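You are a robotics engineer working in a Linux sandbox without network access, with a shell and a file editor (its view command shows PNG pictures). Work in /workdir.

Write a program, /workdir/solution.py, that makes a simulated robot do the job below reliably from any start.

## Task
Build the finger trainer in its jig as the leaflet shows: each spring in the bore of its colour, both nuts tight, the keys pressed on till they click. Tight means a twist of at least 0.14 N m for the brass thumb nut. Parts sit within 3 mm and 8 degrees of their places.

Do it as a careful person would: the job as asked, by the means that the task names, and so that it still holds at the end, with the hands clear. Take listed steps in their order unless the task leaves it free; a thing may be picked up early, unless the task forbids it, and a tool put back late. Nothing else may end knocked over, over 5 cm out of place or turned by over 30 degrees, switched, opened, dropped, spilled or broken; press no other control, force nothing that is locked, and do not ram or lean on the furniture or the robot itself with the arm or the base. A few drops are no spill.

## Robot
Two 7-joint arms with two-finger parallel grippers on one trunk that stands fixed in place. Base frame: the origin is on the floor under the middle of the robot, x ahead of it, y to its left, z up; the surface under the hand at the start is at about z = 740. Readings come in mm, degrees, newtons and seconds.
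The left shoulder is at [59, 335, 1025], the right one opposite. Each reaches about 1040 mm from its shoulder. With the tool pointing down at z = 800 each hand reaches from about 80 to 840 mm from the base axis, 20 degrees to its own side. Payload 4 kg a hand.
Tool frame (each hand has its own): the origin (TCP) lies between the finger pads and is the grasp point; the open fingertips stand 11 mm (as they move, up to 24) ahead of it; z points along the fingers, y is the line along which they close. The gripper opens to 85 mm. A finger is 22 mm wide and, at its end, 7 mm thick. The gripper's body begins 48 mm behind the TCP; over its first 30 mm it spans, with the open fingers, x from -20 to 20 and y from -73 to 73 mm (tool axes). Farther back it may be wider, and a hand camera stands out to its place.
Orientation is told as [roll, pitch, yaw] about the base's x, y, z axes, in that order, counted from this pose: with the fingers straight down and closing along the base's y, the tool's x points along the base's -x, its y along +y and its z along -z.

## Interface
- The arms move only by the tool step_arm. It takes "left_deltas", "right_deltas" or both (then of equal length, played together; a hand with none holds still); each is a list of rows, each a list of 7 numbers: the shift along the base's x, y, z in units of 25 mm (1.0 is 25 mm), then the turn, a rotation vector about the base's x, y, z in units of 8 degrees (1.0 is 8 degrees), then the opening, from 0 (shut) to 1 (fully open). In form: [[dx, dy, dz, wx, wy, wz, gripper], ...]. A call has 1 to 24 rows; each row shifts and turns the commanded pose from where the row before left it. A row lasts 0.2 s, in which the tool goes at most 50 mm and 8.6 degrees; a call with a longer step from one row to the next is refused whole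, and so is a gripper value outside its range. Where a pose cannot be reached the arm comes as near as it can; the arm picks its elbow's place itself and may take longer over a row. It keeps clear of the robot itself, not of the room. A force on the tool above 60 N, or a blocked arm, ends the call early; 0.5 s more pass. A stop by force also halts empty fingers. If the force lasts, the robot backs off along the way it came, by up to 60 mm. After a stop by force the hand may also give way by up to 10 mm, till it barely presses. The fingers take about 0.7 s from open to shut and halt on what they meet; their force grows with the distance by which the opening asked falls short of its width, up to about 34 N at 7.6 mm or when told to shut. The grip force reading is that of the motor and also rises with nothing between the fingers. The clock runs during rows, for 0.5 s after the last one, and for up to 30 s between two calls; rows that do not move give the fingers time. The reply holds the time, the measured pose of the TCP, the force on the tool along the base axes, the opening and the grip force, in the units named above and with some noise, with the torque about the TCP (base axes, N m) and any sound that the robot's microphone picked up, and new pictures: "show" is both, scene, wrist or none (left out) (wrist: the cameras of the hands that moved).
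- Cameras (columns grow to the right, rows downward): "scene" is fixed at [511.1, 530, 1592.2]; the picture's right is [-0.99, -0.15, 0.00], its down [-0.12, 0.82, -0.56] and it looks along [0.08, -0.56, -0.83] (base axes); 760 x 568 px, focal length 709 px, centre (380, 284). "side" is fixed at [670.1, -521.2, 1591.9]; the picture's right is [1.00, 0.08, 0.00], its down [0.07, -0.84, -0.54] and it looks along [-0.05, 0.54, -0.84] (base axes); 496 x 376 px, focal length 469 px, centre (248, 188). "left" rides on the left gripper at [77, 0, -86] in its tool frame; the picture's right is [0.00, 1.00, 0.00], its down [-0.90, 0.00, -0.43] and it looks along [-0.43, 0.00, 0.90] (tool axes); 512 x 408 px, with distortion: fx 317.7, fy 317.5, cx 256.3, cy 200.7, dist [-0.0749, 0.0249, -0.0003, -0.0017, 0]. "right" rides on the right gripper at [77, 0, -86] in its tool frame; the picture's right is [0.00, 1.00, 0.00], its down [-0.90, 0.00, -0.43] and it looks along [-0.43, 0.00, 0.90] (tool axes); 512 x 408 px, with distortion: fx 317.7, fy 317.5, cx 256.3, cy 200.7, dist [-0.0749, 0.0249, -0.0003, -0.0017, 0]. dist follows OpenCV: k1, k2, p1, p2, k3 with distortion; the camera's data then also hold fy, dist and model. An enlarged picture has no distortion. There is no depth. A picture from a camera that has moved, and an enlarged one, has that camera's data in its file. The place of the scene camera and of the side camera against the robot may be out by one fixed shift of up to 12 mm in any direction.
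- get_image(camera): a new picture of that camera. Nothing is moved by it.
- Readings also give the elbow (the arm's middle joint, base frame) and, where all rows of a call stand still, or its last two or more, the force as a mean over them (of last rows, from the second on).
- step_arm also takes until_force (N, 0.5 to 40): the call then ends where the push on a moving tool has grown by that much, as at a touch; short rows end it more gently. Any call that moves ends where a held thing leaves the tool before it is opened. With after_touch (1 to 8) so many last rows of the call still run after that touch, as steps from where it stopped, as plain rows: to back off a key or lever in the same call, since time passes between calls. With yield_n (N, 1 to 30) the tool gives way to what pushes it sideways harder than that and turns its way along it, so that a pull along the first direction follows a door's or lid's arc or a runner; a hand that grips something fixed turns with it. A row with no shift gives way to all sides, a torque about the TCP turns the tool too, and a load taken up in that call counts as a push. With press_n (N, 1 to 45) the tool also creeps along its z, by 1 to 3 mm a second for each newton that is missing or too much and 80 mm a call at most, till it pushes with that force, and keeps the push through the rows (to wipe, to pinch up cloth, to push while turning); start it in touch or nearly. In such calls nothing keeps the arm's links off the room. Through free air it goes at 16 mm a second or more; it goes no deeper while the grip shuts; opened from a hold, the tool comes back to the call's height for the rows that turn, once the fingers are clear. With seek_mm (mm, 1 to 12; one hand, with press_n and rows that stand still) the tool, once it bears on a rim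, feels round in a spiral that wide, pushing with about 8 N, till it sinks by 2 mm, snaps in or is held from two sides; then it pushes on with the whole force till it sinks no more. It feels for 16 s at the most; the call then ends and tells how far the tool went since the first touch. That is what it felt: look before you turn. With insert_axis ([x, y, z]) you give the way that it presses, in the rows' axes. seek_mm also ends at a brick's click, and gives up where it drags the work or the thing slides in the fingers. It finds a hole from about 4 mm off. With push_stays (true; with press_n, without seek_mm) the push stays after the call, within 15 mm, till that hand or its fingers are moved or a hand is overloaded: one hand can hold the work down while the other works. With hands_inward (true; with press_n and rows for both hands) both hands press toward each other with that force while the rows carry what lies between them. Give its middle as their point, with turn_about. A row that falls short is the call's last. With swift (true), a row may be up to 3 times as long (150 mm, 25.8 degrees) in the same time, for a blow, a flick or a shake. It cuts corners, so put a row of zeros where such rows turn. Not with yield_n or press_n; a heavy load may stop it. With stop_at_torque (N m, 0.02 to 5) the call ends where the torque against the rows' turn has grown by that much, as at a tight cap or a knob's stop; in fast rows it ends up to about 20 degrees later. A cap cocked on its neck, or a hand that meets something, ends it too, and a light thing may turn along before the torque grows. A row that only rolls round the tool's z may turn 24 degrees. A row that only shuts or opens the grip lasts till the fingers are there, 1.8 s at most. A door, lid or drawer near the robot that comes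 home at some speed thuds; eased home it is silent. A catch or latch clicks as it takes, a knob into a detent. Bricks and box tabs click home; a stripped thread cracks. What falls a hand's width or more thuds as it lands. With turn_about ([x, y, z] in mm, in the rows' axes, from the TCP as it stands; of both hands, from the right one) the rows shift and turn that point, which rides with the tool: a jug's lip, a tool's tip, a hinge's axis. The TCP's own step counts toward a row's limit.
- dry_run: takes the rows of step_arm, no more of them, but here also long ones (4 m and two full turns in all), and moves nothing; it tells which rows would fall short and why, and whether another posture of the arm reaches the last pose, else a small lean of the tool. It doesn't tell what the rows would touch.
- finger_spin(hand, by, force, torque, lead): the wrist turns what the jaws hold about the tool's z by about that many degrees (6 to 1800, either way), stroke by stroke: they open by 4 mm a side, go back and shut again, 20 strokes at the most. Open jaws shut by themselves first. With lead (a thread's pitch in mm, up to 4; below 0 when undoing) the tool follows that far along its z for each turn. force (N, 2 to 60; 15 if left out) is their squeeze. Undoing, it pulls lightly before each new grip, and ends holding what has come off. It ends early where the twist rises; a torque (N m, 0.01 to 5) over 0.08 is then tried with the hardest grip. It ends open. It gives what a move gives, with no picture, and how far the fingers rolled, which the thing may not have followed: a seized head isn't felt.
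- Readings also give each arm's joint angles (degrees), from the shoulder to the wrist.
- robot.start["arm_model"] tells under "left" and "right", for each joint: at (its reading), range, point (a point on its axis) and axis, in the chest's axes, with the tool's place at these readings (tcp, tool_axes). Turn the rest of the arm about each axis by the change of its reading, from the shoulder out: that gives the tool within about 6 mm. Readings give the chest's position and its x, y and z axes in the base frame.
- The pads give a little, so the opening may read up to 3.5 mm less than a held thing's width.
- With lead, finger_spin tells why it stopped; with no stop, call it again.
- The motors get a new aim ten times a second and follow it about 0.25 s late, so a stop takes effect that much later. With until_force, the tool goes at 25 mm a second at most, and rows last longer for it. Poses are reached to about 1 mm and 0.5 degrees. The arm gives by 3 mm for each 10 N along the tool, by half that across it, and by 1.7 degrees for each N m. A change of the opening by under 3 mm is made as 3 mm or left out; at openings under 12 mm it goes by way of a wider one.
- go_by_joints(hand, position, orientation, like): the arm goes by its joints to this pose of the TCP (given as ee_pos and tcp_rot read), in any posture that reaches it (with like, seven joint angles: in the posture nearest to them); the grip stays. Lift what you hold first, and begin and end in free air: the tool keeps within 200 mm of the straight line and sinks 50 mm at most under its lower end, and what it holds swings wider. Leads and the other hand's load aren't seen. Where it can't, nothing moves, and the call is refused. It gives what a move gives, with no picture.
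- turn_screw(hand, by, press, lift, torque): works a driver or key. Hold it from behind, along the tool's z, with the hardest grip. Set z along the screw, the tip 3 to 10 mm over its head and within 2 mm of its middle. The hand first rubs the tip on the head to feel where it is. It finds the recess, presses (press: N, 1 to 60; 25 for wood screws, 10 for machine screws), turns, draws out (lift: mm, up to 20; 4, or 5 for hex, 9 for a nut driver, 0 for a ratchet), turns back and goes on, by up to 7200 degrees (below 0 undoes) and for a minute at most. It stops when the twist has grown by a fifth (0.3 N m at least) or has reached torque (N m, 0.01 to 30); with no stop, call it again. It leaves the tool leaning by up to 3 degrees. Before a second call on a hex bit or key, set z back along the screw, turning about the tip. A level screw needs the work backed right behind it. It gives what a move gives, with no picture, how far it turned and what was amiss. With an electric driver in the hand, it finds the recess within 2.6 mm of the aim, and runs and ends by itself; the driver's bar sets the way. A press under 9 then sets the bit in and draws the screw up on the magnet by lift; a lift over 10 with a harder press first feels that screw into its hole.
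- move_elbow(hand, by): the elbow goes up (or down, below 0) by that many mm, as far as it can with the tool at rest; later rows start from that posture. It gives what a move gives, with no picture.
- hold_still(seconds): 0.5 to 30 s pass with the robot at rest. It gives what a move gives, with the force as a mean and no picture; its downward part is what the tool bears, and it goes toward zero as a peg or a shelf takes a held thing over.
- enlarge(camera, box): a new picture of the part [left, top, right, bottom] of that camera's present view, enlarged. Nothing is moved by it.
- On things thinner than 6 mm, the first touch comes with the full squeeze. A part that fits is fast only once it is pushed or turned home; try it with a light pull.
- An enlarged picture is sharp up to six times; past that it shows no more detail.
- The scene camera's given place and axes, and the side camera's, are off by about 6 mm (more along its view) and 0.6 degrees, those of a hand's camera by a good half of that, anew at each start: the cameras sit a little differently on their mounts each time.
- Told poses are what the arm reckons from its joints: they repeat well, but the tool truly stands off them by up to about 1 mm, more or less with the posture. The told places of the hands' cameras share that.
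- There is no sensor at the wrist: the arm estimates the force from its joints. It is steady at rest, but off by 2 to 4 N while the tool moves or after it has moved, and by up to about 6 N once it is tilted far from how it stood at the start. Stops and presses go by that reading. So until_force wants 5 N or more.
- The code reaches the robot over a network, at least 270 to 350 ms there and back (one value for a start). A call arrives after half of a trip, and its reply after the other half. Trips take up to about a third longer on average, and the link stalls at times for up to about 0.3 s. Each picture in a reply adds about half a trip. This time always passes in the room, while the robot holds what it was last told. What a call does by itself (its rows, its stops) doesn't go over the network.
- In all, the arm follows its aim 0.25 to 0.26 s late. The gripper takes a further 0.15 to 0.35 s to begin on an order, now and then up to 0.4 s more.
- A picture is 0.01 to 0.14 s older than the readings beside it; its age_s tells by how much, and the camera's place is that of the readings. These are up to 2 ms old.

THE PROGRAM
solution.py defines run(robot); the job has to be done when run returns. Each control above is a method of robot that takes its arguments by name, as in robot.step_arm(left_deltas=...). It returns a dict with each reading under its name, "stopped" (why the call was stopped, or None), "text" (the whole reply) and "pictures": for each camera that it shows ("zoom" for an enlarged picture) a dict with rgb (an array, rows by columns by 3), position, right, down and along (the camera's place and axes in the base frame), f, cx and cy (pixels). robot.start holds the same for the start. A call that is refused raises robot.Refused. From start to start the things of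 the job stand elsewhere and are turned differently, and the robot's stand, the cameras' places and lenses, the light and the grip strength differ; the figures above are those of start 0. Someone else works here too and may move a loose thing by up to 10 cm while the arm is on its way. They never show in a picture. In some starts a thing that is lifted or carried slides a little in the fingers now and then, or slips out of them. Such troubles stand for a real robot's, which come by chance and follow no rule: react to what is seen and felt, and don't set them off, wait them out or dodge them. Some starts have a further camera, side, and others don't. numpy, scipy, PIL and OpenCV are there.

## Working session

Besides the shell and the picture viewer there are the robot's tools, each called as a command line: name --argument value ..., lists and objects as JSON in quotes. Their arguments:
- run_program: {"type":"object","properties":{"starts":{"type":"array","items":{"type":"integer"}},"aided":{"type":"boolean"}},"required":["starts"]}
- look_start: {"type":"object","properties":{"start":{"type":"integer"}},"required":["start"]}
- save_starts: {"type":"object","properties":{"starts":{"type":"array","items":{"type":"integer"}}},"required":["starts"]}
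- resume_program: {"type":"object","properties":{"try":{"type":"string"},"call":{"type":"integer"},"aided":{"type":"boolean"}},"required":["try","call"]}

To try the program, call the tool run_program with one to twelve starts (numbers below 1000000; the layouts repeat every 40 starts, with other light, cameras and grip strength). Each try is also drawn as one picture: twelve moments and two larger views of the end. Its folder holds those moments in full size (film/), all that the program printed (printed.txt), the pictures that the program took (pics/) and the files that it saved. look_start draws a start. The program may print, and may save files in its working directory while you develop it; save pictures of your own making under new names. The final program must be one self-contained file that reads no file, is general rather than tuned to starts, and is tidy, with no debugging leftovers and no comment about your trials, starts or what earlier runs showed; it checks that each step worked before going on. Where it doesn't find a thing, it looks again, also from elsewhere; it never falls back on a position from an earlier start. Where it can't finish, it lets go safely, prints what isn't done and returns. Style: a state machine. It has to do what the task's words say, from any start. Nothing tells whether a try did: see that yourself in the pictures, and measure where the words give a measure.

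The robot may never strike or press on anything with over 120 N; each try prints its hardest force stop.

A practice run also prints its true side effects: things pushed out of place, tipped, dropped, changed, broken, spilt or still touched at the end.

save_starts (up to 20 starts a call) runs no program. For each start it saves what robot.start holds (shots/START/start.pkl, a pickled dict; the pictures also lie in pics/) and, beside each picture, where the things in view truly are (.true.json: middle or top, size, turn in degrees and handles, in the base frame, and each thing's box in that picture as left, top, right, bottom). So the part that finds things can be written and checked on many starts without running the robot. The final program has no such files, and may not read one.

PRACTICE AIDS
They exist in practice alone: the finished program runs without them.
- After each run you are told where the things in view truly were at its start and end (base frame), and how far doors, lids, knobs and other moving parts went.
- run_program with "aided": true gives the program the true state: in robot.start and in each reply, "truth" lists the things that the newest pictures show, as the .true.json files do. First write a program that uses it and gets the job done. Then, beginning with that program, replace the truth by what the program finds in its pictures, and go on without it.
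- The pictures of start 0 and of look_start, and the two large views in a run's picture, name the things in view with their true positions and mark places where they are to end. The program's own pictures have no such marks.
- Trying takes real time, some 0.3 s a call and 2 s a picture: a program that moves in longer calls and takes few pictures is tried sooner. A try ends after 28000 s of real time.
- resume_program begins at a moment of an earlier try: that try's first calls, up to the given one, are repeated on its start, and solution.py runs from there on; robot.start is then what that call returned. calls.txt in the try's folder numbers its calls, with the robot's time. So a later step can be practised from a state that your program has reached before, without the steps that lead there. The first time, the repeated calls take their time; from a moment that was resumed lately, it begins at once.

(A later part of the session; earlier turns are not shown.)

```bash
cd /workdir && cat src/e_parts.py src/f_planning.py
```

```text
# ----------------------------------------------------------------------------
# The kinds of part, and the leaflet's steps
# ----------------------------------------------------------------------------

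@dataclass(frozen=True, eq=False)
class Kind:
    """How a thing is known in a picture."""
    name: str
    colour: str
    size: tuple                 # half length, half width, height
    areas: tuple                # least and most mm² of its colour
    outline: Callable
    marks: dict                 # points on it that show a colour
    raised: float = 0.0         # how far its tray or its rest holds it over the table

    @property
    def long(self):
        return self.size[0] > self.size[1]

    def box(self, where):
        return corners(where, *self.size)

    def screen(self, where):
        """The box that the part fills, with a little margin, as it hides things from a camera."""
        far = np.add(self.size, 1.0)
        return where, (-far[0], -far[1], -1.0), far


@dataclass(frozen=True, eq=False)
class Pinch:
    """One way of setting the fingers on a part."""
    angles: tuple       # the tool's attitude against the part
    x: float            # where along the part
    cost: float


@dataclass(frozen=True, eq=False)
class Grip:
    """How a part is held."""
    waist: float        # the height that comes between the pads
    lowest: float       # the height of the pads' lowest corner
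    width: float        # as the jaws read it
    squeeze: float      # the opening asked for
    opening: float      # on the way to it
    alike: tuple        # turns about its upright that leave it the same
    pinches: tuple
    play: tuple = (1, 0.5, 1, 0.5, 3, 0)    # how far it may shift and turn in the fingers, in its own axes


@dataclass(frozen=True, eq=False)
class Seat:
    """Where a part goes; heights are those of its foot over the frame's foot."""
    entry: float            # where it first meets what it goes on
    height: float           # where it comes to rest when it is put on
    base: Callable          # the outline of what it goes on
    base_height: float      # of that outline's origin
    base_size: tuple
    standoffs: tuple        # from where both may show: away from the camera, toward the robot
    fitted: Callable        # its own outline once it is on


@dataclass(frozen=True, eq=False)
class Step:
    text: str
    kind: Kind
    grip: Grip
    seat: Seat
    x: float = 0.0
    tighten: bool = False


def spots(xs, ys, z):
    return np.array(list(product(xs, ys, [z])), float)


def ring(radius, z):
    return arc((0, 0, z), radius, 12)[:, 0]


JIG = Kind("jig", "orange", JIG_BLOCK, (2000, 8000), jig_outline,
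           {"orange": np.r_[spots((-84, 84), (0,), JIG_DEPTH), spots((75.5, 77), (-11, 11), JIG_DEPTH)]}, JIG_FLOOR)
FRAME = Kind("frame", "red", (78, 12, STUD_TOP), (15, 800), frame_outline,
             {colour: spots((x - 4, x, x + 4), (-10.3, 10.3), FRAME_HEIGHT) for colour, x in BORES.items()})
SPRINGS = {colour: Kind(f"{colour} spring", colour, (6.5, 6.5, 40), (25, 800), spring_outline,
                        {colour: ring(5.6, 39.5)}, TRAY_HEIGHT) for colour in BORES}
PLUNGER = Kind("plunger", "white", (7.5, 7.5, 42), (25, 600), plunger_outline,
               {"white": np.r_[ring(1.5, 42), ring(6, 14)]}, TRAY_HEIGHT - 12)
PLATE = Kind("plate", "white", (78, 12, PLATE_THICKNESS), (1200, 5000), plate_outline,
             {"white": spots((-48, -22, 0, 22, 48), (-8, 8), PLATE_THICKNESS)}, 12.0)
NUT = Kind("nut", "brass", (9, 9, 24), (100, 750), nut_outline, {"brass": ring(6, 24)})
KEY = Kind("key", "teal", (9.5, 9.5, 14), (150, 700), key_outline, {"teal": ring(5, 14)})

ROUND = tuple(range(0, 360, 15))
LEANING = tuple(Pinch((0, pitch, 0), 0, abs(pitch - WORK_PITCH) / 4) for pitch in (-18, -24, -12, -30, -6, 0, -38))
BY_POST = tuple(Pinch((side + yaw, pitch, 0), -STUD_X, abs(yaw) / 5 - pitch / 4)
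                for yaw, pitch, side in product((0, 15, -15), (-22, -30, -38), (90, -90)))
BY_EDGES = tuple(Pinch((0, pitch, side * roll), x, roll / 2 - pitch / 5 + abs(x) / 6) for roll, pitch, side, x
                 in product((0, 5, 9, 12, 15, 18, 21), (-18, -28), (1, -1), (0, 25, -25)))
FRAME_GRIP = Grip(46, 35.6, 16.0, 0, 30, (0,), BY_POST, (0.5, 1, 1, 3, 3, 3))
SPRING_GRIP = Grip(33, 26.8, 12.7, 9, 28, ROUND, LEANING)
PLUNGER_GRIP = Grip(34, 25.5, 7.6, 0, 24, ROUND, LEANING)
PLATE_GRIP = Grip(3, -4.0, 24.5, 0, 37, (0, 180), BY_EDGES, (1, 0.5, 1, 0, 3, 1.5))
NUT_GRIP = Grip(17, 8.5, 18.2, 0, 32, ROUND, LEANING)
KEY_GRIP = Grip(7, 1.6, 18.8, 0, 32, ROUND, LEANING)

SPRING_HEIGHT, PLUNGER_HEIGHT, NUT_HEIGHT, KEY_HEIGHT = 8.0, 36.0, POST_TOP + PLATE_THICKNESS, 70.5
CLOSE_BY = ((8, 0), (18, 0), (12, 12), (12, -12))
FRAME_SEAT = Seat(JIG_DEPTH, 0, jig_outline, 0, JIG_BLOCK, ((40, 0), (60, 0), (50, 15)), frame_top_outline)
SPRING_SEAT = Seat(FRAME_HEIGHT, SPRING_HEIGHT, bore_outline, 0, (9, 12, FRAME_HEIGHT), CLOSE_BY, spring_top_outline)
PLUNGER_SEAT = Seat(48, PLUNGER_HEIGHT, spring_top_outline, SPRING_HEIGHT, (7, 7, 40), CLOSE_BY, plunger_outline)
PLATE_SEAT = Seat(78, POST_TOP, filled_frame_outline, 0, (78, 12, STUD_TOP),
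                  ((50, 50), (50, -25), (50, -40), (50, 75), (50, -60)), plate_edge_outline)
NUT_SEAT = Seat(STUD_TOP, 64.3, stud_outline, 0, (6, 6, STUD_TOP), CLOSE_BY, nut_top_outline)
KEY_SEAT = Seat(78, 75.5, plunger_top_outline, PLUNGER_HEIGHT, (6, 6, 42), CLOSE_BY, key_outline)

STEPS = (
    Step("put the frame in the jig", FRAME, FRAME_GRIP, FRAME_SEAT),
    *(Step(f"put in the {colour} spring", SPRINGS[colour], SPRING_GRIP, SPRING_SEAT, BORES[colour])
      for colour in reversed(BORES)),
    *(Step(f"put a plunger on the {colour} spring", PLUNGER, PLUNGER_GRIP, PLUNGER_SEAT, BORES[colour])
      for colour in reversed(BORES)),
    Step("put on the guide plate", PLATE, PLATE_GRIP, PLATE_SEAT),
    Step("put on the nut at the square end", NUT, NUT_GRIP, NUT_SEAT, -STUD_X),
    Step("put on the nut at the round end", NUT, NUT_GRIP, NUT_SEAT, STUD_X),
    Step("tighten the nut at the square end", NUT, NUT_GRIP, NUT_SEAT, -STUD_X, tighten=True),
    Step("tighten the nut at the round end", NUT, NUT_GRIP, NUT_SEAT, STUD_X, tighten=True),
    *(Step(f"press on the key over the {colour} spring", KEY, KEY_GRIP, KEY_SEAT, x) for colour, x in BORES.items()),
)


# ----------------------------------------------------------------------------
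# Finding things
# ----------------------------------------------------------------------------

TOLD_TABLE_HEIGHT = 740.0


@dataclass(eq=False)
class Lead:
    """A patch of colour that may be a part."""
    kind: Kind
    where: np.ndarray
    likely: bool


def grown(mask, pixels):
    kernel = cv2.getStructuringElement(cv2.MORPH_ELLIPSE, (2 * pixels + 1,) * 2)
    return cv2.dilate(mask.astype(np.uint8), kernel) > 0


def patches(mask, thinnest):
    """The mask's patches, with small gaps closed and thin lines left out."""
    solid = grown(~grown(~grown(mask, 2), 2 + thinnest), thinnest)
    count, labels, stats, _ = cv2.connectedComponentsWithStats(solid.astype(np.uint8))
    return [labels == label for label in range(1, count) if 15 < stats[label, cv2.CC_STAT_AREA] < 30000]


def frame_by_labels(view, red_label):
    """The pose at which the frame's row of labels fits round a red patch, or None."""
    around = pose_grid(red_label @ pose(-BORES["red"] * X), red_label, (0, 14, 2), (1, 14, 2), (5, 180, 5))
    shown = []
    for colour, points in FRAME.marks.items():
        tint = cv2.GaussianBlur(grown(view.mask(colour), 1).astype(np.float32), (0, 0), 1.5, borderType=0)
        shown.append(view.sample(tint, view.project(apply_each(around, points))).mean(1))
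    merit = np.sort(shown, 0)[:-1].mean(0)
    return around[merit.argmax()] if merit.max() > 0.2 else None


def marks_shown(view, kind, where):
    return float(np.mean([view.share(colour, apply(where, points)) for colour, points in kind.marks.items()]))


def locate(view, outline, guess, reach, turn_reach=0.0, rise=0.3):
    """Finds an upright thing within reach of a guess; gives its pose and how well it fits."""
    step = max(0.4, reach / 12)
    ranges = [(0, reach, step), (1, reach, step)] + [(5, turn_reach, 0.75 * step)] * (turn_reach > 0)
    found = best_match(view, outline, guess, pose_grid(guess, guess, *ranges), 0.85 * step)
    return fit_outline([(view, outline)], found, [2, 2, rise, 0, 0, min(turn_reach, 2)])


def identify(view, kind, guesses, reach):
    """The pose of the part near one of the guesses; None if its shape or its colours aren't there."""
    best, best_merit = None, 0.0
    for guess in guesses:
        where, quality = locate(view, kind.outline, guess, reach, kind.long * reach / 2, 3.0 if kind is JIG else 0.3)
        if kind.long:
            slid = best_match(view, kind.outline, where, pose_grid(where, where, (0, 30, 0.5)), 0.5)
            where, quality = fit_outline([(view, kind.outline)], slid, [2, 2, 3.0 if kind is JIG else 0.3, 0, 0, 2])
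        shown = marks_shown(view, kind, where)
        if quality > 0.55 and shown > 0.5 and quality + shown > best_merit:
            best, best_merit = where, quality + shown
    return best


def rise_seen(view, outline, guess):
    """How far over a pose a thing stands, by a view from the side; None if it doesn't show."""
    found = best_match(view, outline, guess, pose_grid(guess, guess, (0, 1.6, 0.4), (2, 8, 0.4)))
    where, quality = fit_outline([(view, outline)], found, [1, 0.1, 3, 0, 0, 0])
    return where[2, 3] - guess[2, 3] if quality > 0.5 else None


def hold_seen(view, step, waist, hold):
    """How a part sits in the fingers, in which it may have slid; None if it doesn't show."""
    outline, guess = step.kind.outline, view.tool @ hold
    pivot = guess @ pose(waist)
    where, quality = fit_outline([(view, outline)], guess, step.grip.play, pivot, (2.5, 1.8, 1.2, 0.8, 0.5, 0.4))
    if quality < 0.7 or norm(apply(where, waist) - place_of(pivot)) > 1.2:
        slides = pose_grid(guess, pose(place_of(pivot), view.tool[:3, :3]), (0, 7, 0.7), (2, 9, 1.5), (4, 21, 1.5))
        slid, fit = fit_outline([(view, outline)], best_match(view, outline, guess, slides, 0.5),
                                np.multiply(step.grip.play, 2), pivot, (1.8, 1.2, 0.8, 0.5, 0.4))
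        if fit > quality - 0.03:
            where, quality = slid, fit
    return inverse(view.tool) @ where if quality > 0.5 else None


class Table:
    """What has been seen on the table."""

    def __init__(self):
        self.height = TOLD_TABLE_HEIGHT
        self.jig = self.work = None
        self.leads, self.false_leads = [], []

    def set_jig(self, where):
        self.jig = self.work = where
        self.height = where[2, 3] - JIG_FLOOR
        self.leads = []

    def note(self, view, wanted):
        """Replaces the leads in a whole picture by those that it shows now."""
        usable = np.zeros(view.rgb.shape[:2], bool)
        usable[:view.free_rows] = True
        inner = (~grown(~np.pad(usable, 1), 12))[1:-1, 1:-1].astype(np.float32)
        self.leads = [lead for lead in self.leads
                      if view.sample(inner, view.project(place_of(lead.where)[None]))[0] < 0.5]
        wood, bare = view.mask("wood"), view.mask("mat")
        if self.jig is not None:
            usable &= ~view.covered_by(corners(self.jig, *TRAINER), 1.5)
            bare &= ~view.covered_by(corners(self.jig, *JIG_BASE, -JIG_FLOOR), 3)
        for kind in wanted:
            for patch in patches(view.mask(kind.colour) & usable, 1 + (kind.colour == "white")):
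                around = grown(patch, 9) & ~grown(patch, 4) & usable
                where = self.guess_pose(view, kind, patch, wood[around].sum() > 0.4 * around.sum())
                if where is not None and not any(near(lead, kind, where, 12) for lead in self.false_leads):
                    likely = kind in (JIG, FRAME) or (wood | bare)[around].sum() > 0.6 * around.sum()
                    self.leads = [lead for lead in self.leads if not near(lead, kind, where, 12 + kind.size[0] / 2)]
                    self.leads.append(Lead(kind, where, likely))

    def guess_pose(self, view, kind, patch, in_tray):
        """Where a part stands that shows as this patch; None if its size is not the part's."""
        foot = self.height + kind.raised * (kind.long or in_tray)
        points = view.point_at(np.argwhere(patch)[:, ::-1], foot + kind.size[2] / 2)
        area = len(points) / view.scale_at(points.mean(0)) ** 2
        spreads, directions = np.linalg.eigh(np.cov(points[:, :2].T))
        width, length = np.sqrt(12 * np.abs(spreads))
        where = pose([*points.mean(0)[:2], foot], turn(Z, heading(directions[:, 1]) * kind.long))
        if not kind.areas[0] < area < kind.areas[1] or length > 2.6 * kind.size[0] + kind.size[2]:
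            return None
        if kind is FRAME:
            return frame_by_labels(view, where)
        return None if kind.long and not 1.2 < width / kind.size[1] < 3.4 else where

    def guesses(self, view, lead):
        """The poses that a lead leaves open."""
        if lead.kind is JIG:
            return [lead.where, lead.where @ pose(axes=turn(Z, 180))]
        if lead.kind is PLATE:
            off_its_rest = view.point_at(view.project(place_of(lead.where)), self.height)
            return [lead.where, pose(off_its_rest, lead.where[:3, :3])]
        return [lead.where]

    def nearest_lead(self, kind, place, unlikely_too):
        leads = [lead for lead in self.leads if lead.kind is kind and (lead.likely or unlikely_too)]
        return min(leads, key=lambda lead: norm(place_of(lead.where) - place), default=None)

    def rule_out(self, lead):
        self.false_leads.append(lead)
        self.leads = [other for other in self.leads if not near(other, lead.kind, lead.where, 1)]

    def clear(self, kind, where):
        """Forgets the leads at the place from which a part has been taken."""
        self.leads = [lead for lead in self.leads if box_distance(place_of(lead.where), where, *kind.size) > 8]


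def near(lead, kind, where, distance):
    return lead.kind is kind and norm((place_of(lead.where) - place_of(where))[:2]) < distance


# ----------------------------------------------------------------------------
# Choosing a grip
# ----------------------------------------------------------------------------

HOVER, STANDOFF_HEIGHT = 32.0, 50.0
SET_DOWN_COST, ARM_CHANGE_COST, FAILED_GRIP_COST = 18.0, 6.0, 25.0


@dataclass(eq=False)
class Plan:
    arm: Arm
    part: np.ndarray    # where the part stands
    waist: np.ndarray   # its point between the pads
    hold: np.ndarray    # the part in the tool's axes
    flip: float | None  # its turn against the frame; None if it has to be set down and taken anew

    @property
    def grasp(self):
        return self.part @ inverse(self.hold)


def pinching(point, axes, lowest, width):
    """The tool's pose with a point between its pads, and their lowest corner at a height."""
    depth = (point[2] - lowest - PAD_HALF_WIDTH * abs(axes[2, 0])) / -axes[2, 2]
    return pose(point + axes[:, 2] * (depth - fingertip_reach(width)), axes)


def strain(arm, *tools):
    """A cost that grows as the arm nears the end of its reach."""
    if not all(arm.reaches(tool) for tool in tools):
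        return np.inf
    return max(max(arm.stretch(tool) for tool in tools) - 710, 0) / 3


class Planner:
    """Chooses grips and free places, from a whole picture taken over a part."""

    def __init__(self, table, view, step, part):
        self.table, self.view, self.step, self.part = table, view, step, part
        taken = ~view.mask("mat") & ~view.covered_by(step.kind.box(part), 2)
        taken[view.free_rows:] = False
        in_tray = not step.kind.long and part[2, 3] > table.height + 2
        self.gaps = self.gaps_to(taken)
        self.gaps_here = self.gaps_to(taken & ~view.mask("wood")) if in_tray else self.gaps
        self.hand = hand_points(step.grip.opening)

    def gaps_to(self, taken):
        """For each pixel, how many mm it is from the nearest thing."""
        free = ~grown(~grown(~taken, 2), 2)
        return cv2.distanceTransform(free.astype(np.uint8), cv2.DIST_L2, 3) / self.view.scale_at(place_of(self.part))

    def crowding(self, tool, gaps):
        """A cost for a hand that comes near other things; endless if it meets the table or the jig."""
        points = apply(tool, self.hand)
        heights = points[:, 2] - self.table.height
        if heights.min() < 0.3 or any(box_distance(points, self.table.jig, *box).min() < 1.5
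                                      for box in (JIG_BASE, JIG_BLOCK, TRAINER)):
            return np.inf
        nearness = np.clip(1 - self.view.sample(gaps, self.view.project(points)) / 4, 0, 1)
        return float((nearness * np.clip(1 - heights / 75, 0, 1) ** 2).sum())

    def way_in(self, arm, hold, angles):
        """The cost of putting the part on as it is held, and its turn against the frame."""
        step, options = self.step, [(SET_DOWN_COST, None)]
        for flip in (0, 180) if 180 in step.grip.alike else (0,):
            entry = self.table.work @ pose([step.x, 0, step.seat.entry], turn(Z, flip)) @ inverse(hold)
            if angles[1] > -35:
                options.append((strain(arm, shifted(entry, Z * 15)), flip))
        return min(options, key=lambda option: option[0])

    def best_grip(self, arms, arm_at_work, failed):
        """The best plan for taking the part, or None; failed lists grasps that came to nothing."""
        grip, best, least = self.step.grip, None, np.inf
        for arm, pinch in product(arms, grip.pinches):
            angles, waist = pinch.angles, np.array([pinch.x, 0, grip.waist])
            table_needs = 1 + (grip.opening / 2 + PAD_THICKNESS) * abs(np.sin(np.radians(angles[2])))
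            lowest = max(grip.lowest, self.table.height + table_needs - self.part[2, 3])
            if lowest > grip.lowest + 6:
                continue
            hold = inverse(pinching(waist, attitude(*angles), lowest, grip.width))
            way_cost, flip = self.way_in(arm, hold, angles)
            for spin in grip.alike:
                plan = Plan(arm, self.part @ pose(axes=turn(Z, spin)), waist, hold, flip)
                cost = (way_cost + pinch.cost + ARM_CHANGE_COST * (arm is not arm_at_work)
                        + strain(arm, plan.grasp, shifted(plan.grasp, Z * HOVER))
                        + abs(wrap(attitude_angles(plan.grasp[:3, :3])[0] - 90 * arm.side)) / 60)
                if cost < least:
                    cost += self.crowding(plan.grasp, self.gaps_here) + FAILED_GRIP_COST * sum(
                        abs(step_between(plan.grasp, other)).max() < 20 for other in failed)
                if cost < least:
                    best, least = plan, cost
        return best

    def free_place(self, arm, hold):
        """Where the part can be set down as it is held, in easy reach; None if nowhere."""
        kind, best, least = self.step.kind, None, np.inf
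        turns = [heading(self.table.work[:3, 0]) + spin for spin in self.step.grip.alike[::1 if kind.long else 3]]
        for x, y in product(range(460, 680, 30), self.part[1, 3] + np.arange(-150, 151, 30)):
            for yaw in turns:
                where = pose([x, y, self.table.height], turn(Z, yaw))
                footprint = apply(where, spots(np.linspace(-1, 1, 9) * kind.size[0], (0,), 0))
                pixels = self.view.project(footprint)
                if not (self.view.shows(footprint, 15).all() and pixels[:, 1].max() < self.view.free_rows - 15):
                    continue
                room = min(self.view.sample(self.gaps, pixels).min(),
                           box_distance(footprint, self.table.jig, *JIG_BASE).min())
                tool = where @ inverse(hold)
                cost = (max(50 - room, 0) if room > 20 else np.inf) + strain(arm, tool) + norm(
                    step_between(arm.aim, tool)) / 40
                if cost < least:
                    cost += self.crowding(tool, self.gaps)
                if cost < least:
                    best, least = where, cost
        return best
```

```bash
cd /workdir && cat src/g_job.py
```

```text
# ----------------------------------------------------------------------------
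# The state machine
# ----------------------------------------------------------------------------

PARKING = (480.0, 340.0, 950.0)
LOOKOUTS_Y = (30, 200, 370, -30, -200, -370)
LOOKOUT_ROUNDS = ((690, 330), (610, 300), (740, 260))     # x of the camera, and its height over the table
OVERVIEW_HEIGHT, TRAVEL_HEIGHT = 290.0, 150.0
THREAD_PITCH, NUT_TORQUE, PROOF_TORQUE = 0.8, 0.19, 0.26
PINCHED_PRESS, HARDEST_PRESS = 20.0, 46.0


class State(Enum):
    PREPARE = "prepare"
    NEXT_STEP = "next_step"
    SEARCH = "search"
    FIND = "find"
    PICK = "pick"
    SET_DOWN = "set_down"
    AIM = "aim"
    INSERT = "insert"
    PRESS = "press"
    RELEASE = "release"
    CHECK = "check"
    LOST = "lost"
    TIGHTEN = "tighten"
    PUSH = "push"
    MEASURE = "measure"
    GIVE_UP = "give_up"
    FINISH = "finish"
    DONE = "done"


MOST_VISITS = {State.FIND: 30, State.PICK: 9, State.AIM: 10, State.CHECK: 8, State.TIGHTEN: 4, State.PUSH: 3,
               State.MEASURE: 5}


class Job:
    """Each state is a method that does its share of the work and names the next state."""

    def __init__(self, robot):
        self.rig, self.table = Rig(robot), Table()
        self.arm = self.rig.left
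        self.to_do = list(STEPS)
        self.trouble = ""
        self.lookout_visits = Counter()
        self.planner = self.plan = self.target = None
        self.begin_step()

    def run(self, state=State.PREPARE):
        while state is not State.DONE:
            self.visits[state] += 1
            if self.visits[state] > MOST_VISITS.get(state, np.inf):
                state = self.fail(f"too many tries to {state.value}")
            try:
                state = getattr(self, state.value)()
            except self.rig.robot.Refused as refusal:
                state = State.DONE if state is State.FINISH else (
                    State.FINISH if state is State.GIVE_UP else self.fail(f"a move was refused: {refusal}"))

    # What the states share

    @property
    def step(self):
        return self.to_do[0]

    @property
    def wanted(self):
        return JIG if self.table.jig is None else self.step.kind

    @property
    def holding(self):
        return self.arm.asked_opening < self.step.grip.width - 2 < self.arm.opening < self.step.grip.width + 3

    def begin_step(self):
        self.visits, self.failed_grasps = Counter(), []
        self.hunch = place_of(self.arm.tool if self.table.jig is None else self.table.jig)
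        self.begin_search(0)

    def begin_search(self, round_number):
        self.search_round, self.lookouts = round_number, list(LOOKOUTS_Y)

    def fail(self, trouble):
        self.trouble = trouble
        return State.GIVE_UP

    def travel(self, goal):
        return self.arm.travel(goal, self.table.height + TRAVEL_HEIGHT)

    def park(self):
        arm = self.arm
        self.travel(pose(np.multiply(PARKING, [1, arm.side, 1]), attitude(90 * arm.side, WORK_PITCH)))

    def use(self, arm):
        if arm is not self.arm:
            self.park()
            self.arm = arm

    def use_arm_for(self, y, leeway):
        if y * self.arm.side < -leeway:
            self.use(self.rig.left if y > 0 else self.rig.right)

    def look_over(self, place, height=OVERVIEW_HEIGHT):
        """Takes a whole picture from above a place, and notes what it shows."""
        self.travel(self.arm.over([place[0], place[1] + 0.12 * height * self.arm.side, self.table.height + height]))
        view = self.arm.look()
        self.table.note(view, [JIG] if self.wanted is JIG else {step.kind for step in self.to_do})
        return view

    def find_from_above(self, guess):
        """Where the step's part stands on the trainer; None if it doesn't show."""
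        self.use_arm_for(guess[1, 3], 40)
        self.travel(self.arm.over(place_of(guess) + Z * 220))
        where, quality = locate(self.arm.look_at(self.step.kind.box(guess), 6), self.step.seat.fitted, guess, 3)
        return where if quality > 0.5 else None

    def come_down_on(self, part, height, opening):
        """Brings the upright fingers down till their tips are at a height over a part's foot."""
        arm = self.arm
        goal = pose(place_of(part) + Z * (height + fingertip_reach(opening)), attitude(90 * arm.side))
        arm.asked_opening = opening
        self.travel(shifted(goal, Z * 25))
        arm.settle(shifted(goal, Z * 15))
        return arm.go(goal, speed=25, until_force=8) or arm.settle(goal)

    def press_home(self, hardest):
        """Pushes down, a little at a time and in line, till it clicks; then takes the load off."""
        arm, start = self.arm, self.arm.tool
        while not self.rig.clicked and arm.read("contact_force")[2] < hardest and arm.miss(start)[2] > -9:
            if arm.shift(-0.7 * arm.miss(start) * [1, 1, 0] - 4 * Z, speed=12, loaded=True):
                break
            if self.rig.clicked:
                arm.shift(-2 * Z, speed=12, loaded=True)
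        arm.go(shifted(start, Z * arm.miss(start)[2]), speed=30)

    def on_frame(self, x, height):
        return self.table.work @ pose([x, 0, height])

    def tool_at(self, height):
        """The tool's pose that has the held part's foot at this height, in line with its seat."""
        return self.target @ pose(Z * height, turn(Z, self.plan.flip)) @ inverse(self.plan.hold)

    def held_height(self):
        return (inverse(self.target) @ self.arm.tool @ self.plan.hold)[2, 3]

    def standoffs(self):
        """Poses over the seat from which it shows beside the held part, the best first."""
        arm, seat, entry = self.arm, self.step.seat, self.tool_at(self.step.seat.entry)
        base = self.on_frame(self.step.x, seat.base_height)
        tools = [arm.drawn_in(shifted(entry, Z * STANDOFF_HEIGHT - away * unit(entry[:3, 0] * [1, 1, 0]) - inward * X),
                              FULL_REACH - 4) for away, inward in seat.standoffs]

        def share_hidden(tool):
            eye = place_of(tool @ arm.mount)
            points = apply(base, np.concatenate(seat.base(apply(inverse(base), eye)))[:, 0])
            screens = [self.step.kind.screen(tool @ self.plan.hold), *finger_boxes(tool, self.step.grip.width)]
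            return np.any([hidden_by(eye, points, *box) for box in screens], 0).mean()

        shares = [share_hidden(tool) for tool in tools]
        return [tools[k] for k in np.argsort(np.maximum(shares, min(shares) + 0.12), kind="stable")]

    def standoff(self, state):
        """A new one of the standoffs for each visit to a state."""
        standoffs = self.standoffs()
        return standoffs[max(self.visits[state] - 1, 0) % len(standoffs)]

    def measure_hold(self):
        """Looks at the part in the fingers; tells if it showed."""
        arm, plan = self.arm, self.plan
        hold = hold_seen(arm.look_at(self.step.kind.box(arm.tool @ plan.hold), 8), self.step, plan.waist, plan.hold)
        plan.hold = plan.hold if hold is None else hold
        return hold is not None

    def find_base(self, reach=3.0):
        """Looks for what the step's part goes on; gives the seat's pose, or None if it doesn't show."""
        seat = self.step.seat
        guess = self.on_frame(self.step.x, seat.base_height)
        view = self.arm.look_at(corners(guess, *seat.base_size, 0.7 * seat.base_size[2]), 5)
        if self.holding:
            view.screens.append(self.step.kind.screen(view.tool @ self.plan.hold))
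        base, quality = locate(view, seat.base, guess, reach, 1.5 * self.step.kind.long)
        return base @ pose(-Z * seat.base_height) if quality > 0.5 else None

    def stand_at(self, place):
        """Sets the held part down at a place and lets go; tells if it was still held there."""
        arm, plan = self.arm, self.plan
        self.travel(shifted(place @ inverse(plan.hold), Z * HOVER))
        if self.holding:
            self.measure_hold()
            down = place @ inverse(plan.hold)
            arm.go(shifted(down, Z * 6))
            arm.go(shifted(down, -Z * 3), speed=12, until_force=6)
        held = self.holding
        arm.grip(self.step.grip.opening)
        arm.shift(Z * HOVER)
        return held

    # The states

    def prepare(self):
        """Brings both hands to their sides and finds how their cameras sit."""
        for self.arm in (self.rig.right, self.rig.left):
            self.park()
            for _ in range(3):
                if self.arm.calibrate():
                    break
                self.arm.shift([50, 0, 0], rest=1)
            else:
                return self.fail(f"the {self.arm.name} camera doesn't show its fingers")
        self.begin_step()
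        self.hunch[1] = 1.0
        return State.SEARCH

    def next_step(self):
        self.to_do.pop(0)
        self.begin_step()
        if not self.to_do:
            return State.FINISH
        return State.TIGHTEN if self.step.tighten else State.FIND

    def search(self):
        """Looks down from the next lookout; when all have been tried, begins anew from others."""
        if not self.lookouts:
            if self.search_round + 1 == len(LOOKOUT_ROUNDS):
                return self.fail(f"the {self.wanted.name} is nowhere to be seen")
            self.table.false_leads.clear()
            self.begin_search(self.search_round + 1)
        y = min(self.lookouts, key=lambda y: abs(y - self.hunch[1]) + 300 * self.lookout_visits[y]
                + 200 * (y * self.arm.side < 0))
        self.lookouts.remove(y)
        self.lookout_visits[y] += 1
        self.use_arm_for(y, 0)
        x, height = LOOKOUT_ROUNDS[self.search_round]
        self.look_over([x, y], height)
        return State.FIND

    def find(self):
        """Follows up the nearest lead, and chooses a grip if it is the part."""
        kind, table = self.wanted, self.table
        lead = table.nearest_lead(kind, self.hunch, unlikely_too=not self.lookouts)
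        if lead is None:
            self.visits[State.FIND] -= 1
            return State.SEARCH
        self.hunch = place_of(lead.where)
        self.use_arm_for(self.hunch[1], 20)
        table.leads.remove(lead)
        view = self.look_over(self.hunch)
        seen = table.nearest_lead(kind, self.hunch, unlikely_too=True)
        if seen is None or not near(seen, kind, lead.where, 30):
            return State.FIND
        where = identify(self.arm.look_at(kind.box(seen.where), 10), kind, table.guesses(view, seen), 7)
        if where is None:
            table.rule_out(seen)
            return State.FIND
        if kind is JIG:
            table.set_jig(where)
            table.note(view, {step.kind for step in self.to_do})
            self.begin_step()
            return State.FIND
        self.planner = Planner(table, view, self.step, where)
        self.plan = self.planner.best_grip(self.rig.arms, self.arm, self.failed_grasps)
        if self.plan is None:
            table.rule_out(seen)
            return State.FIND
        return State.PICK

    def pick(self):
        """Looks again from close by, grips the part and lifts it."""
        plan, kind, grip = self.plan, self.step.kind, self.step.grip
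        self.use(plan.arm)
        arm = self.arm
        arm.asked_opening = grip.opening
        self.travel(shifted(plan.grasp, Z * HOVER))
        part = identify(arm.look_at(kind.box(plan.part), 7), kind, [plan.part], 4)
        if part is None:
            self.failed_grasps.append(plan.grasp)
            return State.FIND
        plan.part = part
        arm.go(shifted(plan.grasp, Z * (HOVER - 6)), plan.grasp, speed=25, until_force=8)
        if norm(arm.miss(plan.grasp)) < 2.5:
            arm.grip(grip.squeeze)
        if not self.holding:
            self.failed_grasps.append(plan.grasp)
            arm.grip(grip.opening)
            arm.shift(Z * HOVER)
            return State.FIND
        hold = inverse(arm.tool) @ part
        plan.hold = shifted(hold, -Y * apply(hold, plan.waist)[1])
        self.table.clear(kind, part)
        arm.shift(Z * HOVER)
        if not self.holding:
            return State.LOST
        self.target = self.on_frame(self.step.x, 0)
        return State.SET_DOWN if plan.flip is None else State.AIM

    def set_down(self):
        """Stands the part on a free place in easy reach, to take it anew."""
        place = self.planner.free_place(self.arm, self.plan.hold)
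        if place is None:
            place = self.plan.part
            self.failed_grasps.append(self.plan.grasp)
        if not self.stand_at(place):
            return State.LOST
        self.hunch = place_of(place)
        self.table.leads.append(Lead(self.step.kind, place, True))
        return State.FIND

    def aim(self):
        """Carries the part to beside its seat, and measures both from there."""
        standoff = self.standoff(State.AIM)
        self.arm.travel(standoff, standoff[2, 3])
        if not self.holding:
            return State.LOST
        target = self.find_base() if self.measure_hold() else None
        if target is None:
            return State.AIM
        self.target = target
        return State.INSERT

    def insert(self):
        """Lowers the part onto its seat, feeling for the way in if it catches."""
        arm, kind, seat = self.arm, self.step.kind, self.step.seat
        self.rig.clicked = False
        arm.go(self.tool_at(seat.entry + (25 if kind.long else 15)))
        if self.holding:
            arm.settle(self.tool_at(seat.entry + 3))
        if not self.holding:
            return State.LOST
        slack = min(2.5, 0.7 * (seat.entry - seat.height))
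        if kind is NUT:
            arm.shift(-Z * (self.held_height() - seat.height + 2), speed=12)
        else:
            arm.shift(-Z * (self.held_height() - seat.height + 2), speed=15, until_force=7)
        if self.holding and self.held_height() > seat.height + slack:
            if kind is PLATE or self.held_height() > seat.entry - 2.5:
                arm.play([STILL] * 2, press_n=6, seek_mm=3, insert_axis=[0, 0, -1])
            if self.holding and seat.height + slack < self.held_height() < seat.entry - 2.5:
                arm.shift(-Z * (self.held_height() - seat.height + 2), speed=15, until_force=10)
            if self.holding and norm(arm.miss(self.tool_at(0))[:2]) > 1.5:
                arm.go(self.tool_at(self.held_height()), speed=10)
        if not self.holding:
            return State.RELEASE
        if self.held_height() > seat.height + slack:
            arm.shift(Z * (seat.entry + 12 - self.held_height()), speed=30)
            return State.AIM
        return State.PRESS if kind is KEY else State.RELEASE

    def press(self):
        """Presses the key on while it is still in the fingers."""
        self.press_home(PINCHED_PRESS)
        return State.RELEASE

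    def release(self):
        """Opens the fingers and draws back to where the seat shows."""
        arm, standoff = self.arm, self.standoffs()[0]
        arm.grip(self.step.grip.width + 10)
        clear = arm.drawn_in(shifted(arm.aim, Z * min(standoff[2, 3] - arm.aim[2, 3], 45)), FULL_REACH)
        arm.go(clear, standoff, speed=90, rest=1)
        return State.CHECK

    def check(self):
        """Sees whether the part is on its seat."""
        step, seat = self.step, self.step.seat
        heights = (seat.height, KEY_HEIGHT) if step.kind is KEY else (seat.height,)
        view = self.arm.look_at(step.kind.box(self.target @ pose(Z * seat.height)), 7)
        for height in heights[::-1]:
            guess = self.target @ pose(Z * height)
            where, quality = locate(view, seat.fitted, guess, 2, 1.0 * step.kind.long)
            if quality > 0.5 and marks_shown(view, step.kind, where) > 0.5:
                if step.kind is FRAME:
                    self.table.work = where
                return State.MEASURE if step.kind is KEY else State.NEXT_STEP
        if self.find_base() is not None:
            return State.LOST
        self.arm.go(shifted(self.standoff(State.CHECK), Z * 20), rest=1)
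        return State.CHECK

    def lost(self):
        """The part has left the fingers: looks first at the place under the hand."""
        self.hunch = apply(self.arm.tool, Z * fingertip_reach(0)) * [1, 1, 0] + Z * self.table.height
        self.arm.grip(self.step.grip.opening)
        self.table.false_leads.clear()
        self.begin_search(0)
        self.look_over(self.hunch)
        return State.FIND

    def tighten(self):
        """Spins the nut down with the wrist till the twist is reached."""
        self.use_arm_for(self.on_frame(self.step.x, 0)[1, 3], 0)
        nut = self.find_from_above(self.on_frame(self.step.x, (NUT_HEIGHT + NUT_SEAT.height) / 2))
        if nut is None:
            return State.TIGHTEN
        arm = self.arm
        stopped = self.come_down_on(nut, 14, NUT_GRIP.width + 10)
        for _ in range(5):
            stopped = stopped or arm.spin(1440, THREAD_PITCH, 15, NUT_TORQUE)
        tight = "rose to the torque" in (stopped or "")
        if tight:
            arm.spin(30, THREAD_PITCH, 30, PROOF_TORQUE)
        arm.shift(Z * 30)
        return State.MEASURE if tight else State.TIGHTEN

    def push(self):
        """Presses a key that isn't home from above, with the shut fingers."""
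        key = self.find_from_above(self.on_frame(self.step.x, KEY_SEAT.height))
        if key is not None:
            self.rig.clicked = False
            self.come_down_on(key, KEY.size[2] + 1, 0)
            self.press_home(HARDEST_PRESS)
            self.arm.shift(Z * 30)
        return State.MEASURE

    def measure(self):
        """Sees from the side whether the nut or the key is right down, against the plate."""
        arm, step = self.arm, self.step
        height, slack = (KEY_HEIGHT, 2.5) if step.kind is KEY else (NUT_HEIGHT, 2.2)
        lean = 40 - 5 * self.visits[State.MEASURE]
        eye = place_of(self.on_frame(0, POST_TOP)) + turn(Y, -lean) @ Z * 260 + Y * 15 * arm.side
        self.travel(arm.over(eye, turn(Y, 15 - lean) @ attitude(90 * arm.side, WORK_PITCH)))
        frame, quality = locate(arm.look_at(corners(self.table.work, *TRAINER, 20), 2), built_outline,
                                self.table.work, 3, 1.5)
        guess = frame @ pose([step.x, 0, height])
        rise = rise_seen(arm.look_at(step.kind.box(guess), 12), step.seat.fitted, guess)
        if quality < 0.5 or rise is None:
            return State.MEASURE
        if rise < slack:
            return State.NEXT_STEP
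        return State.PUSH if step.kind is KEY else State.TIGHTEN

    def give_up(self):
        """Sets down what is held, and tells what is left."""
        print(f"Stopped: {self.trouble}. Not done:", "; ".join(step.text for step in self.to_do))
        if self.to_do and self.holding:
            self.stand_at(self.plan.part)
        return State.FINISH

    def finish(self):
        self.park()
        if not self.to_do:
            print("The finger trainer is built.")
        return State.DONE


def run(robot):
    Job(robot).run()
```

```bash
cd /workdir && cat src/z_dev.py build.sh ed.py mkstate.py dl.py
```

```text
# ---- development harness
import pickle, time, io, base64, traceback, sys
np.set_printoptions(precision=2, suppress=True, linewidth=200)
KNOWN=('time','_ee_pos','_tcp_rot','_contact_force','_ft_torque','_grip_width','_grip_force','_joint angles','_elbow','chest','allow a turn','mean force','stopped')
LOG=[]
def say(*a): LOG.append(' '.join(map(str,a)))
class Spy:
    def __init__(s,robot):
        s.r=robot; s.start=robot.start; s.Refused=robot.Refused; s.log=[]; s.last=robot.start; s.tag=''; s.n=0; s.truth=robot.start.get('truth'); s.extra={'fits':[],'states':{}}; s.notes=[]
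    def __getattr__(s,name):
        f=getattr(s.r,name)
        def call(**kw):
            try: r=f(**kw)
            except Exception as e: say('  REFUSED',name,e); s.n+=1; raise
            s.n+=1
            if r.get('truth'): s.truth=r['truth']
            if 'time' in r and name not in('enlarge','get_image'):
                s.last=r
                h=kw.get('hand') or ('left' if 'left_deltas' in kw else 'right')
                extra=[l for l in r['text'].split('\n') if not any(k in l.split(':')[0] for k in KNOWN)]
                o={k:v for k,v in kw.items() if 'deltas' not in k and k not in('hand','insert_axis')}
                rows=kw.get(h+'_deltas'); d=''
                if rows: d=f"{len(rows)}x {(np.sum(rows,0)[:3]*25).round(1)}"
                say(f"  #{s.n} {r['time']:.1f} {h[0]} {name if name!='step_arm' else ''} {d} {o or ''} -> {r[h+'_ee_pos']} {r[h+'_tcp_rot']} F{r[h+'_contact_force']} w{r[h+'_grip_width']}",(r['stopped'] or '').split('; the commanded')[0],' | '.join(extra))
            for c,p in (r.get('pictures') or {}).items():
                p['index']=len(s.log); q=dict(p); q['cam']=kw.get('camera',c); q['tag']=s.tag; q['call']=s.n; q['truth']=r.get('truth')
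                q['rgb']=cv2.imencode('.jpg',p['rgb'],[cv2.IMWRITE_JPEG_QUALITY,97,cv2.IMWRITE_JPEG_SAMPLING_FACTOR,cv2.IMWRITE_JPEG_SAMPLING_FACTOR_444])[1]
                s.log.append(q)
            return r
        return call
    def save(s):
        pickle.dump(s.log,open('log.pkl','wb')); pickle.dump(s.extra,open('extra.pkl','wb')); open('trace.txt','w').write('\n'.join(LOG)+'\n')
def desc(T): return f"{T[:3,3]} yaw {heading(T[:3,0]):.1f} lean {np.degrees(T[:2,2]).round(1)}"
def six(T): return np.r_[T[:3,3],turn_vector(T[:3,:3])]
def named():
    G=globals(); N={k:v for k,v in G.items() if isinstance(v,(Kind,Grip,Seat,Pinch))}
    N.update({'spring'+k:v for k,v in SPRINGS.items()}); N.update({f'step{i}':v for i,v in enumerate(STEPS)}); N.update({'state'+v.name:v for v in State})
    N.update({'class'+k:v for k,v in G.items() if isinstance(v,type) and v.__module__==Job.__module__})
    return N
def freeze(job,state):
    N={id(v):k for k,v in named().items()}; b=io.BytesIO()
    class P(pickle.Pickler):
        def persistent_id(s,o):
            if isinstance(o,Spy): return 'spy'
            if isinstance(o,dict) and ('text' in o and 'pictures' in o): return 'start'
            if isinstance(o,np.ndarray) and o.size>3000: return 'none'
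            return N.get(id(o))
    P(b).dump((job,state)); return b.getvalue()
def thaw(blob,spy):
    N=dict(named(),spy=spy,start=spy.start,none=None)
    class U(pickle.Unpickler):
        def persistent_load(s,k): return N[k]
    return U(io.BytesIO(blob)).load()
def instrument(spy):
    G=globals(); init=View.__init__; fit=fit_outline; view=Arm.view
    def arm_view(arm,picture):
        v=view(arm,picture); v.index=picture.get('index')
        if v.index is not None: spy.log[v.index].update(mount=arm.mount,opening=v.opening,mat=arm.mat)
        return v
    Arm.view=arm_view
    def fit2(sightings,guess,*a,**k):
        T,q=fit(sightings,guess,*a,**k); o=sightings[0][1].__name__
        for v,_ in sightings: spy.extra['fits'].append((getattr(v,'index',None),o,T,q))
        say(f"    fit{len(spy.extra['fits'])-1} pic{getattr(sightings[0][0],'index',None)} {o} {desc(T)} q{q:.2f}")
        return T,q
    G['fit_outline']=fit2
    ms=marks_shown
    def ms2(*a):
        r=ms(*a); LOG[-1]+=f" marks {r:.2f}"; return r
    G['marks_shown']=ms2
    hs=hold_seen
    def hs2(view,kind,waist,hold):
        r=hs(view,kind,waist,hold) 
        if r is not None: say('    hold change',(apply(r,waist)-apply(hold,waist)),turn_vector(r[:3,:3]@hold[:3,:3].T))
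        return r
    G['hold_seen']=hs2
    def wrapstate(state):
        f=getattr(Job,state.value)
        def g(job):
            if state in(State.NEXT_STEP,State.FIND,State.SEARCH,State.TIGHTEN,State.AIM,State.INSERT,State.LOST,State.PICK,State.CHECK,State.MEASURE,State.PUSH): spy.extra['states'].setdefault(spy.n,freeze(job,state))
            spy.tag=state.value+' '+(job.wanted.name if job.to_do else '')
            say(f"{state.name} [{job.step.text if job.to_do else ''}] call {spy.n} t={spy.last['time']:.0f}")
            t0=time.process_time(); r=f(job)
            if state is State.FIND and r is State.PICK: say('    plan',job.plan.arm.name,attitude_angles(job.plan.grasp[:3,:3]),'flip',job.plan.flip,'stretch %.0f'%job.plan.arm.stretch(job.plan.grasp),'cpu %.1f'%(time.process_time()-t0))
            if state in(State.INSERT,State.PRESS): say('    held at',(inverse(job.target)@job.arm.tool@job.plan.hold)[:3,3])
            usual={'FIND':'PICK SEARCH','PICK':'AIM','AIM':'INSERT','INSERT':'RELEASE PRESS','CHECK':'NEXT_STEP MEASURE','MEASURE':'NEXT_STEP','TIGHTEN':'MEASURE'}.get(state.name)
            if usual and r.name not in usual and job.to_do and spy.n>20: spy.notes.append(f"{len(STEPS)-len(job.to_do)}:{state.name}>{r.name}@{spy.n}")
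            if spy.truth and job.to_do and state in(State.PICK,State.AIM,State.INSERT,State.CHECK,State.LOST,State.TIGHTEN,State.MEASURE):
                say('    TRUTH',[(t['centre'],t['yaw'],t['tilt']) for t in spy.truth if job.step.kind.name in t['name']])
            return r
        setattr(Job,state.value,g)
    for st in State:
        if st is not State.DONE: wrapstate(st)
def run(robot):
    spy=Spy(robot); instrument(spy); t0=time.time()
    try:
        if globals().get('BLOB'):
            job,state=thaw(base64.b64decode(BLOB),spy); spy.n=BLOBN
        else: job,state=Job(spy),State.PREPARE
        if 'tweak' in globals(): state=tweak(job,state) or state
        job.run(state)
    except BaseException:
        say(traceback.format_exc()); raise
    finally:
        spy.save(); print(' '.join(spy.notes),f"| sim {spy.last['time']:.0f}s real {time.time()-t0:.0f}s calls {spy.n}")
#!/bin/bash
# build.sh [extra files]: development build
cat src/[a-y]_*.py src/z_dev.py "$@" > solution.py
cat src/[a-y]_*.py src/z_dev.py > core.py
python3 -c "import solution"
def sub(p,a,b):
    p='src/'+p if not p.startswith('src/') else p
    import glob; p=glob.glob(p+'*')[0]
    s=open(p).read(); assert s.count(a)==1,(p,s.count(a),a); open(p,'w').write(s.replace(a,b))
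def between(p,a,b,new):
    import glob; p=glob.glob('src/'+p+'*')[0]
    s=open(p).read(); assert s.count(a)==1,(p,s.count(a),a); i=s.index(a); j=s.index(b,i+1) if b else len(s); open(p,'w').write(s[:i]+new+s[j:])
import sys,glob,pickle,base64
E=pickle.load(open(glob.glob('runs/'+sys.argv[1]+'*')[0]+'/extra.pkl','rb')); n=int(sys.argv[2])
open('state.py','w').write(f"BLOB={base64.b64encode(E['states'][n])!r}\nBLOBN={n}\n")
import pickle,glob,cv2,numpy as np
def load(run):
    L=pickle.load(open(run+'/log.pkl','rb'))
    for p in L:
        if p['rgb'].ndim!=3: p['rgb']=cv2.imdecode(p['rgb'],1)
    return L
def extra(run): return pickle.load(open(run+'/extra.pkl','rb'))
def draw(items,out,cols=3,scale=1.0):
    """items: (view,[(outline,pose)...],label)"""
    from core import edges_in_view,apply
    ims=[]
    for it in items:
        v=it[0]
        im=cv2.resize(v.rgb[:,:,::-1],None,fx=scale,fy=scale,interpolation=cv2.INTER_CUBIC if scale>=1 else cv2.INTER_AREA)
        for k,(o,T) in enumerate(it[1]):
            e=edges_in_view(v,o,T)
            for u in v.project(apply(T,e[:,0])): cv2.circle(im,tuple(int(round(((a+.5)*scale-.5)*16)) for a in u),14,[(255,0,255),(0,255,0),(0,255,255)][k%3],-1,cv2.LINE_AA,4)
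        c=np.zeros((int(412*scale)+1,int(512*scale)+1,3),np.uint8); im=im[:c.shape[0],:c.shape[1]]; c[:im.shape[0],:im.shape[1]]=im
        if len(it)>2: cv2.putText(c,str(it[2]),(3,16),0,0.5,(0,0,255),1,cv2.LINE_AA)
        ims.append(c)
    while len(ims)%cols: ims.append(np.zeros_like(ims[0]))
    cv2.imwrite(out,np.vstack([np.hstack(ims[i:i+cols]) for i in range(0,len(ims),cols)]))
```

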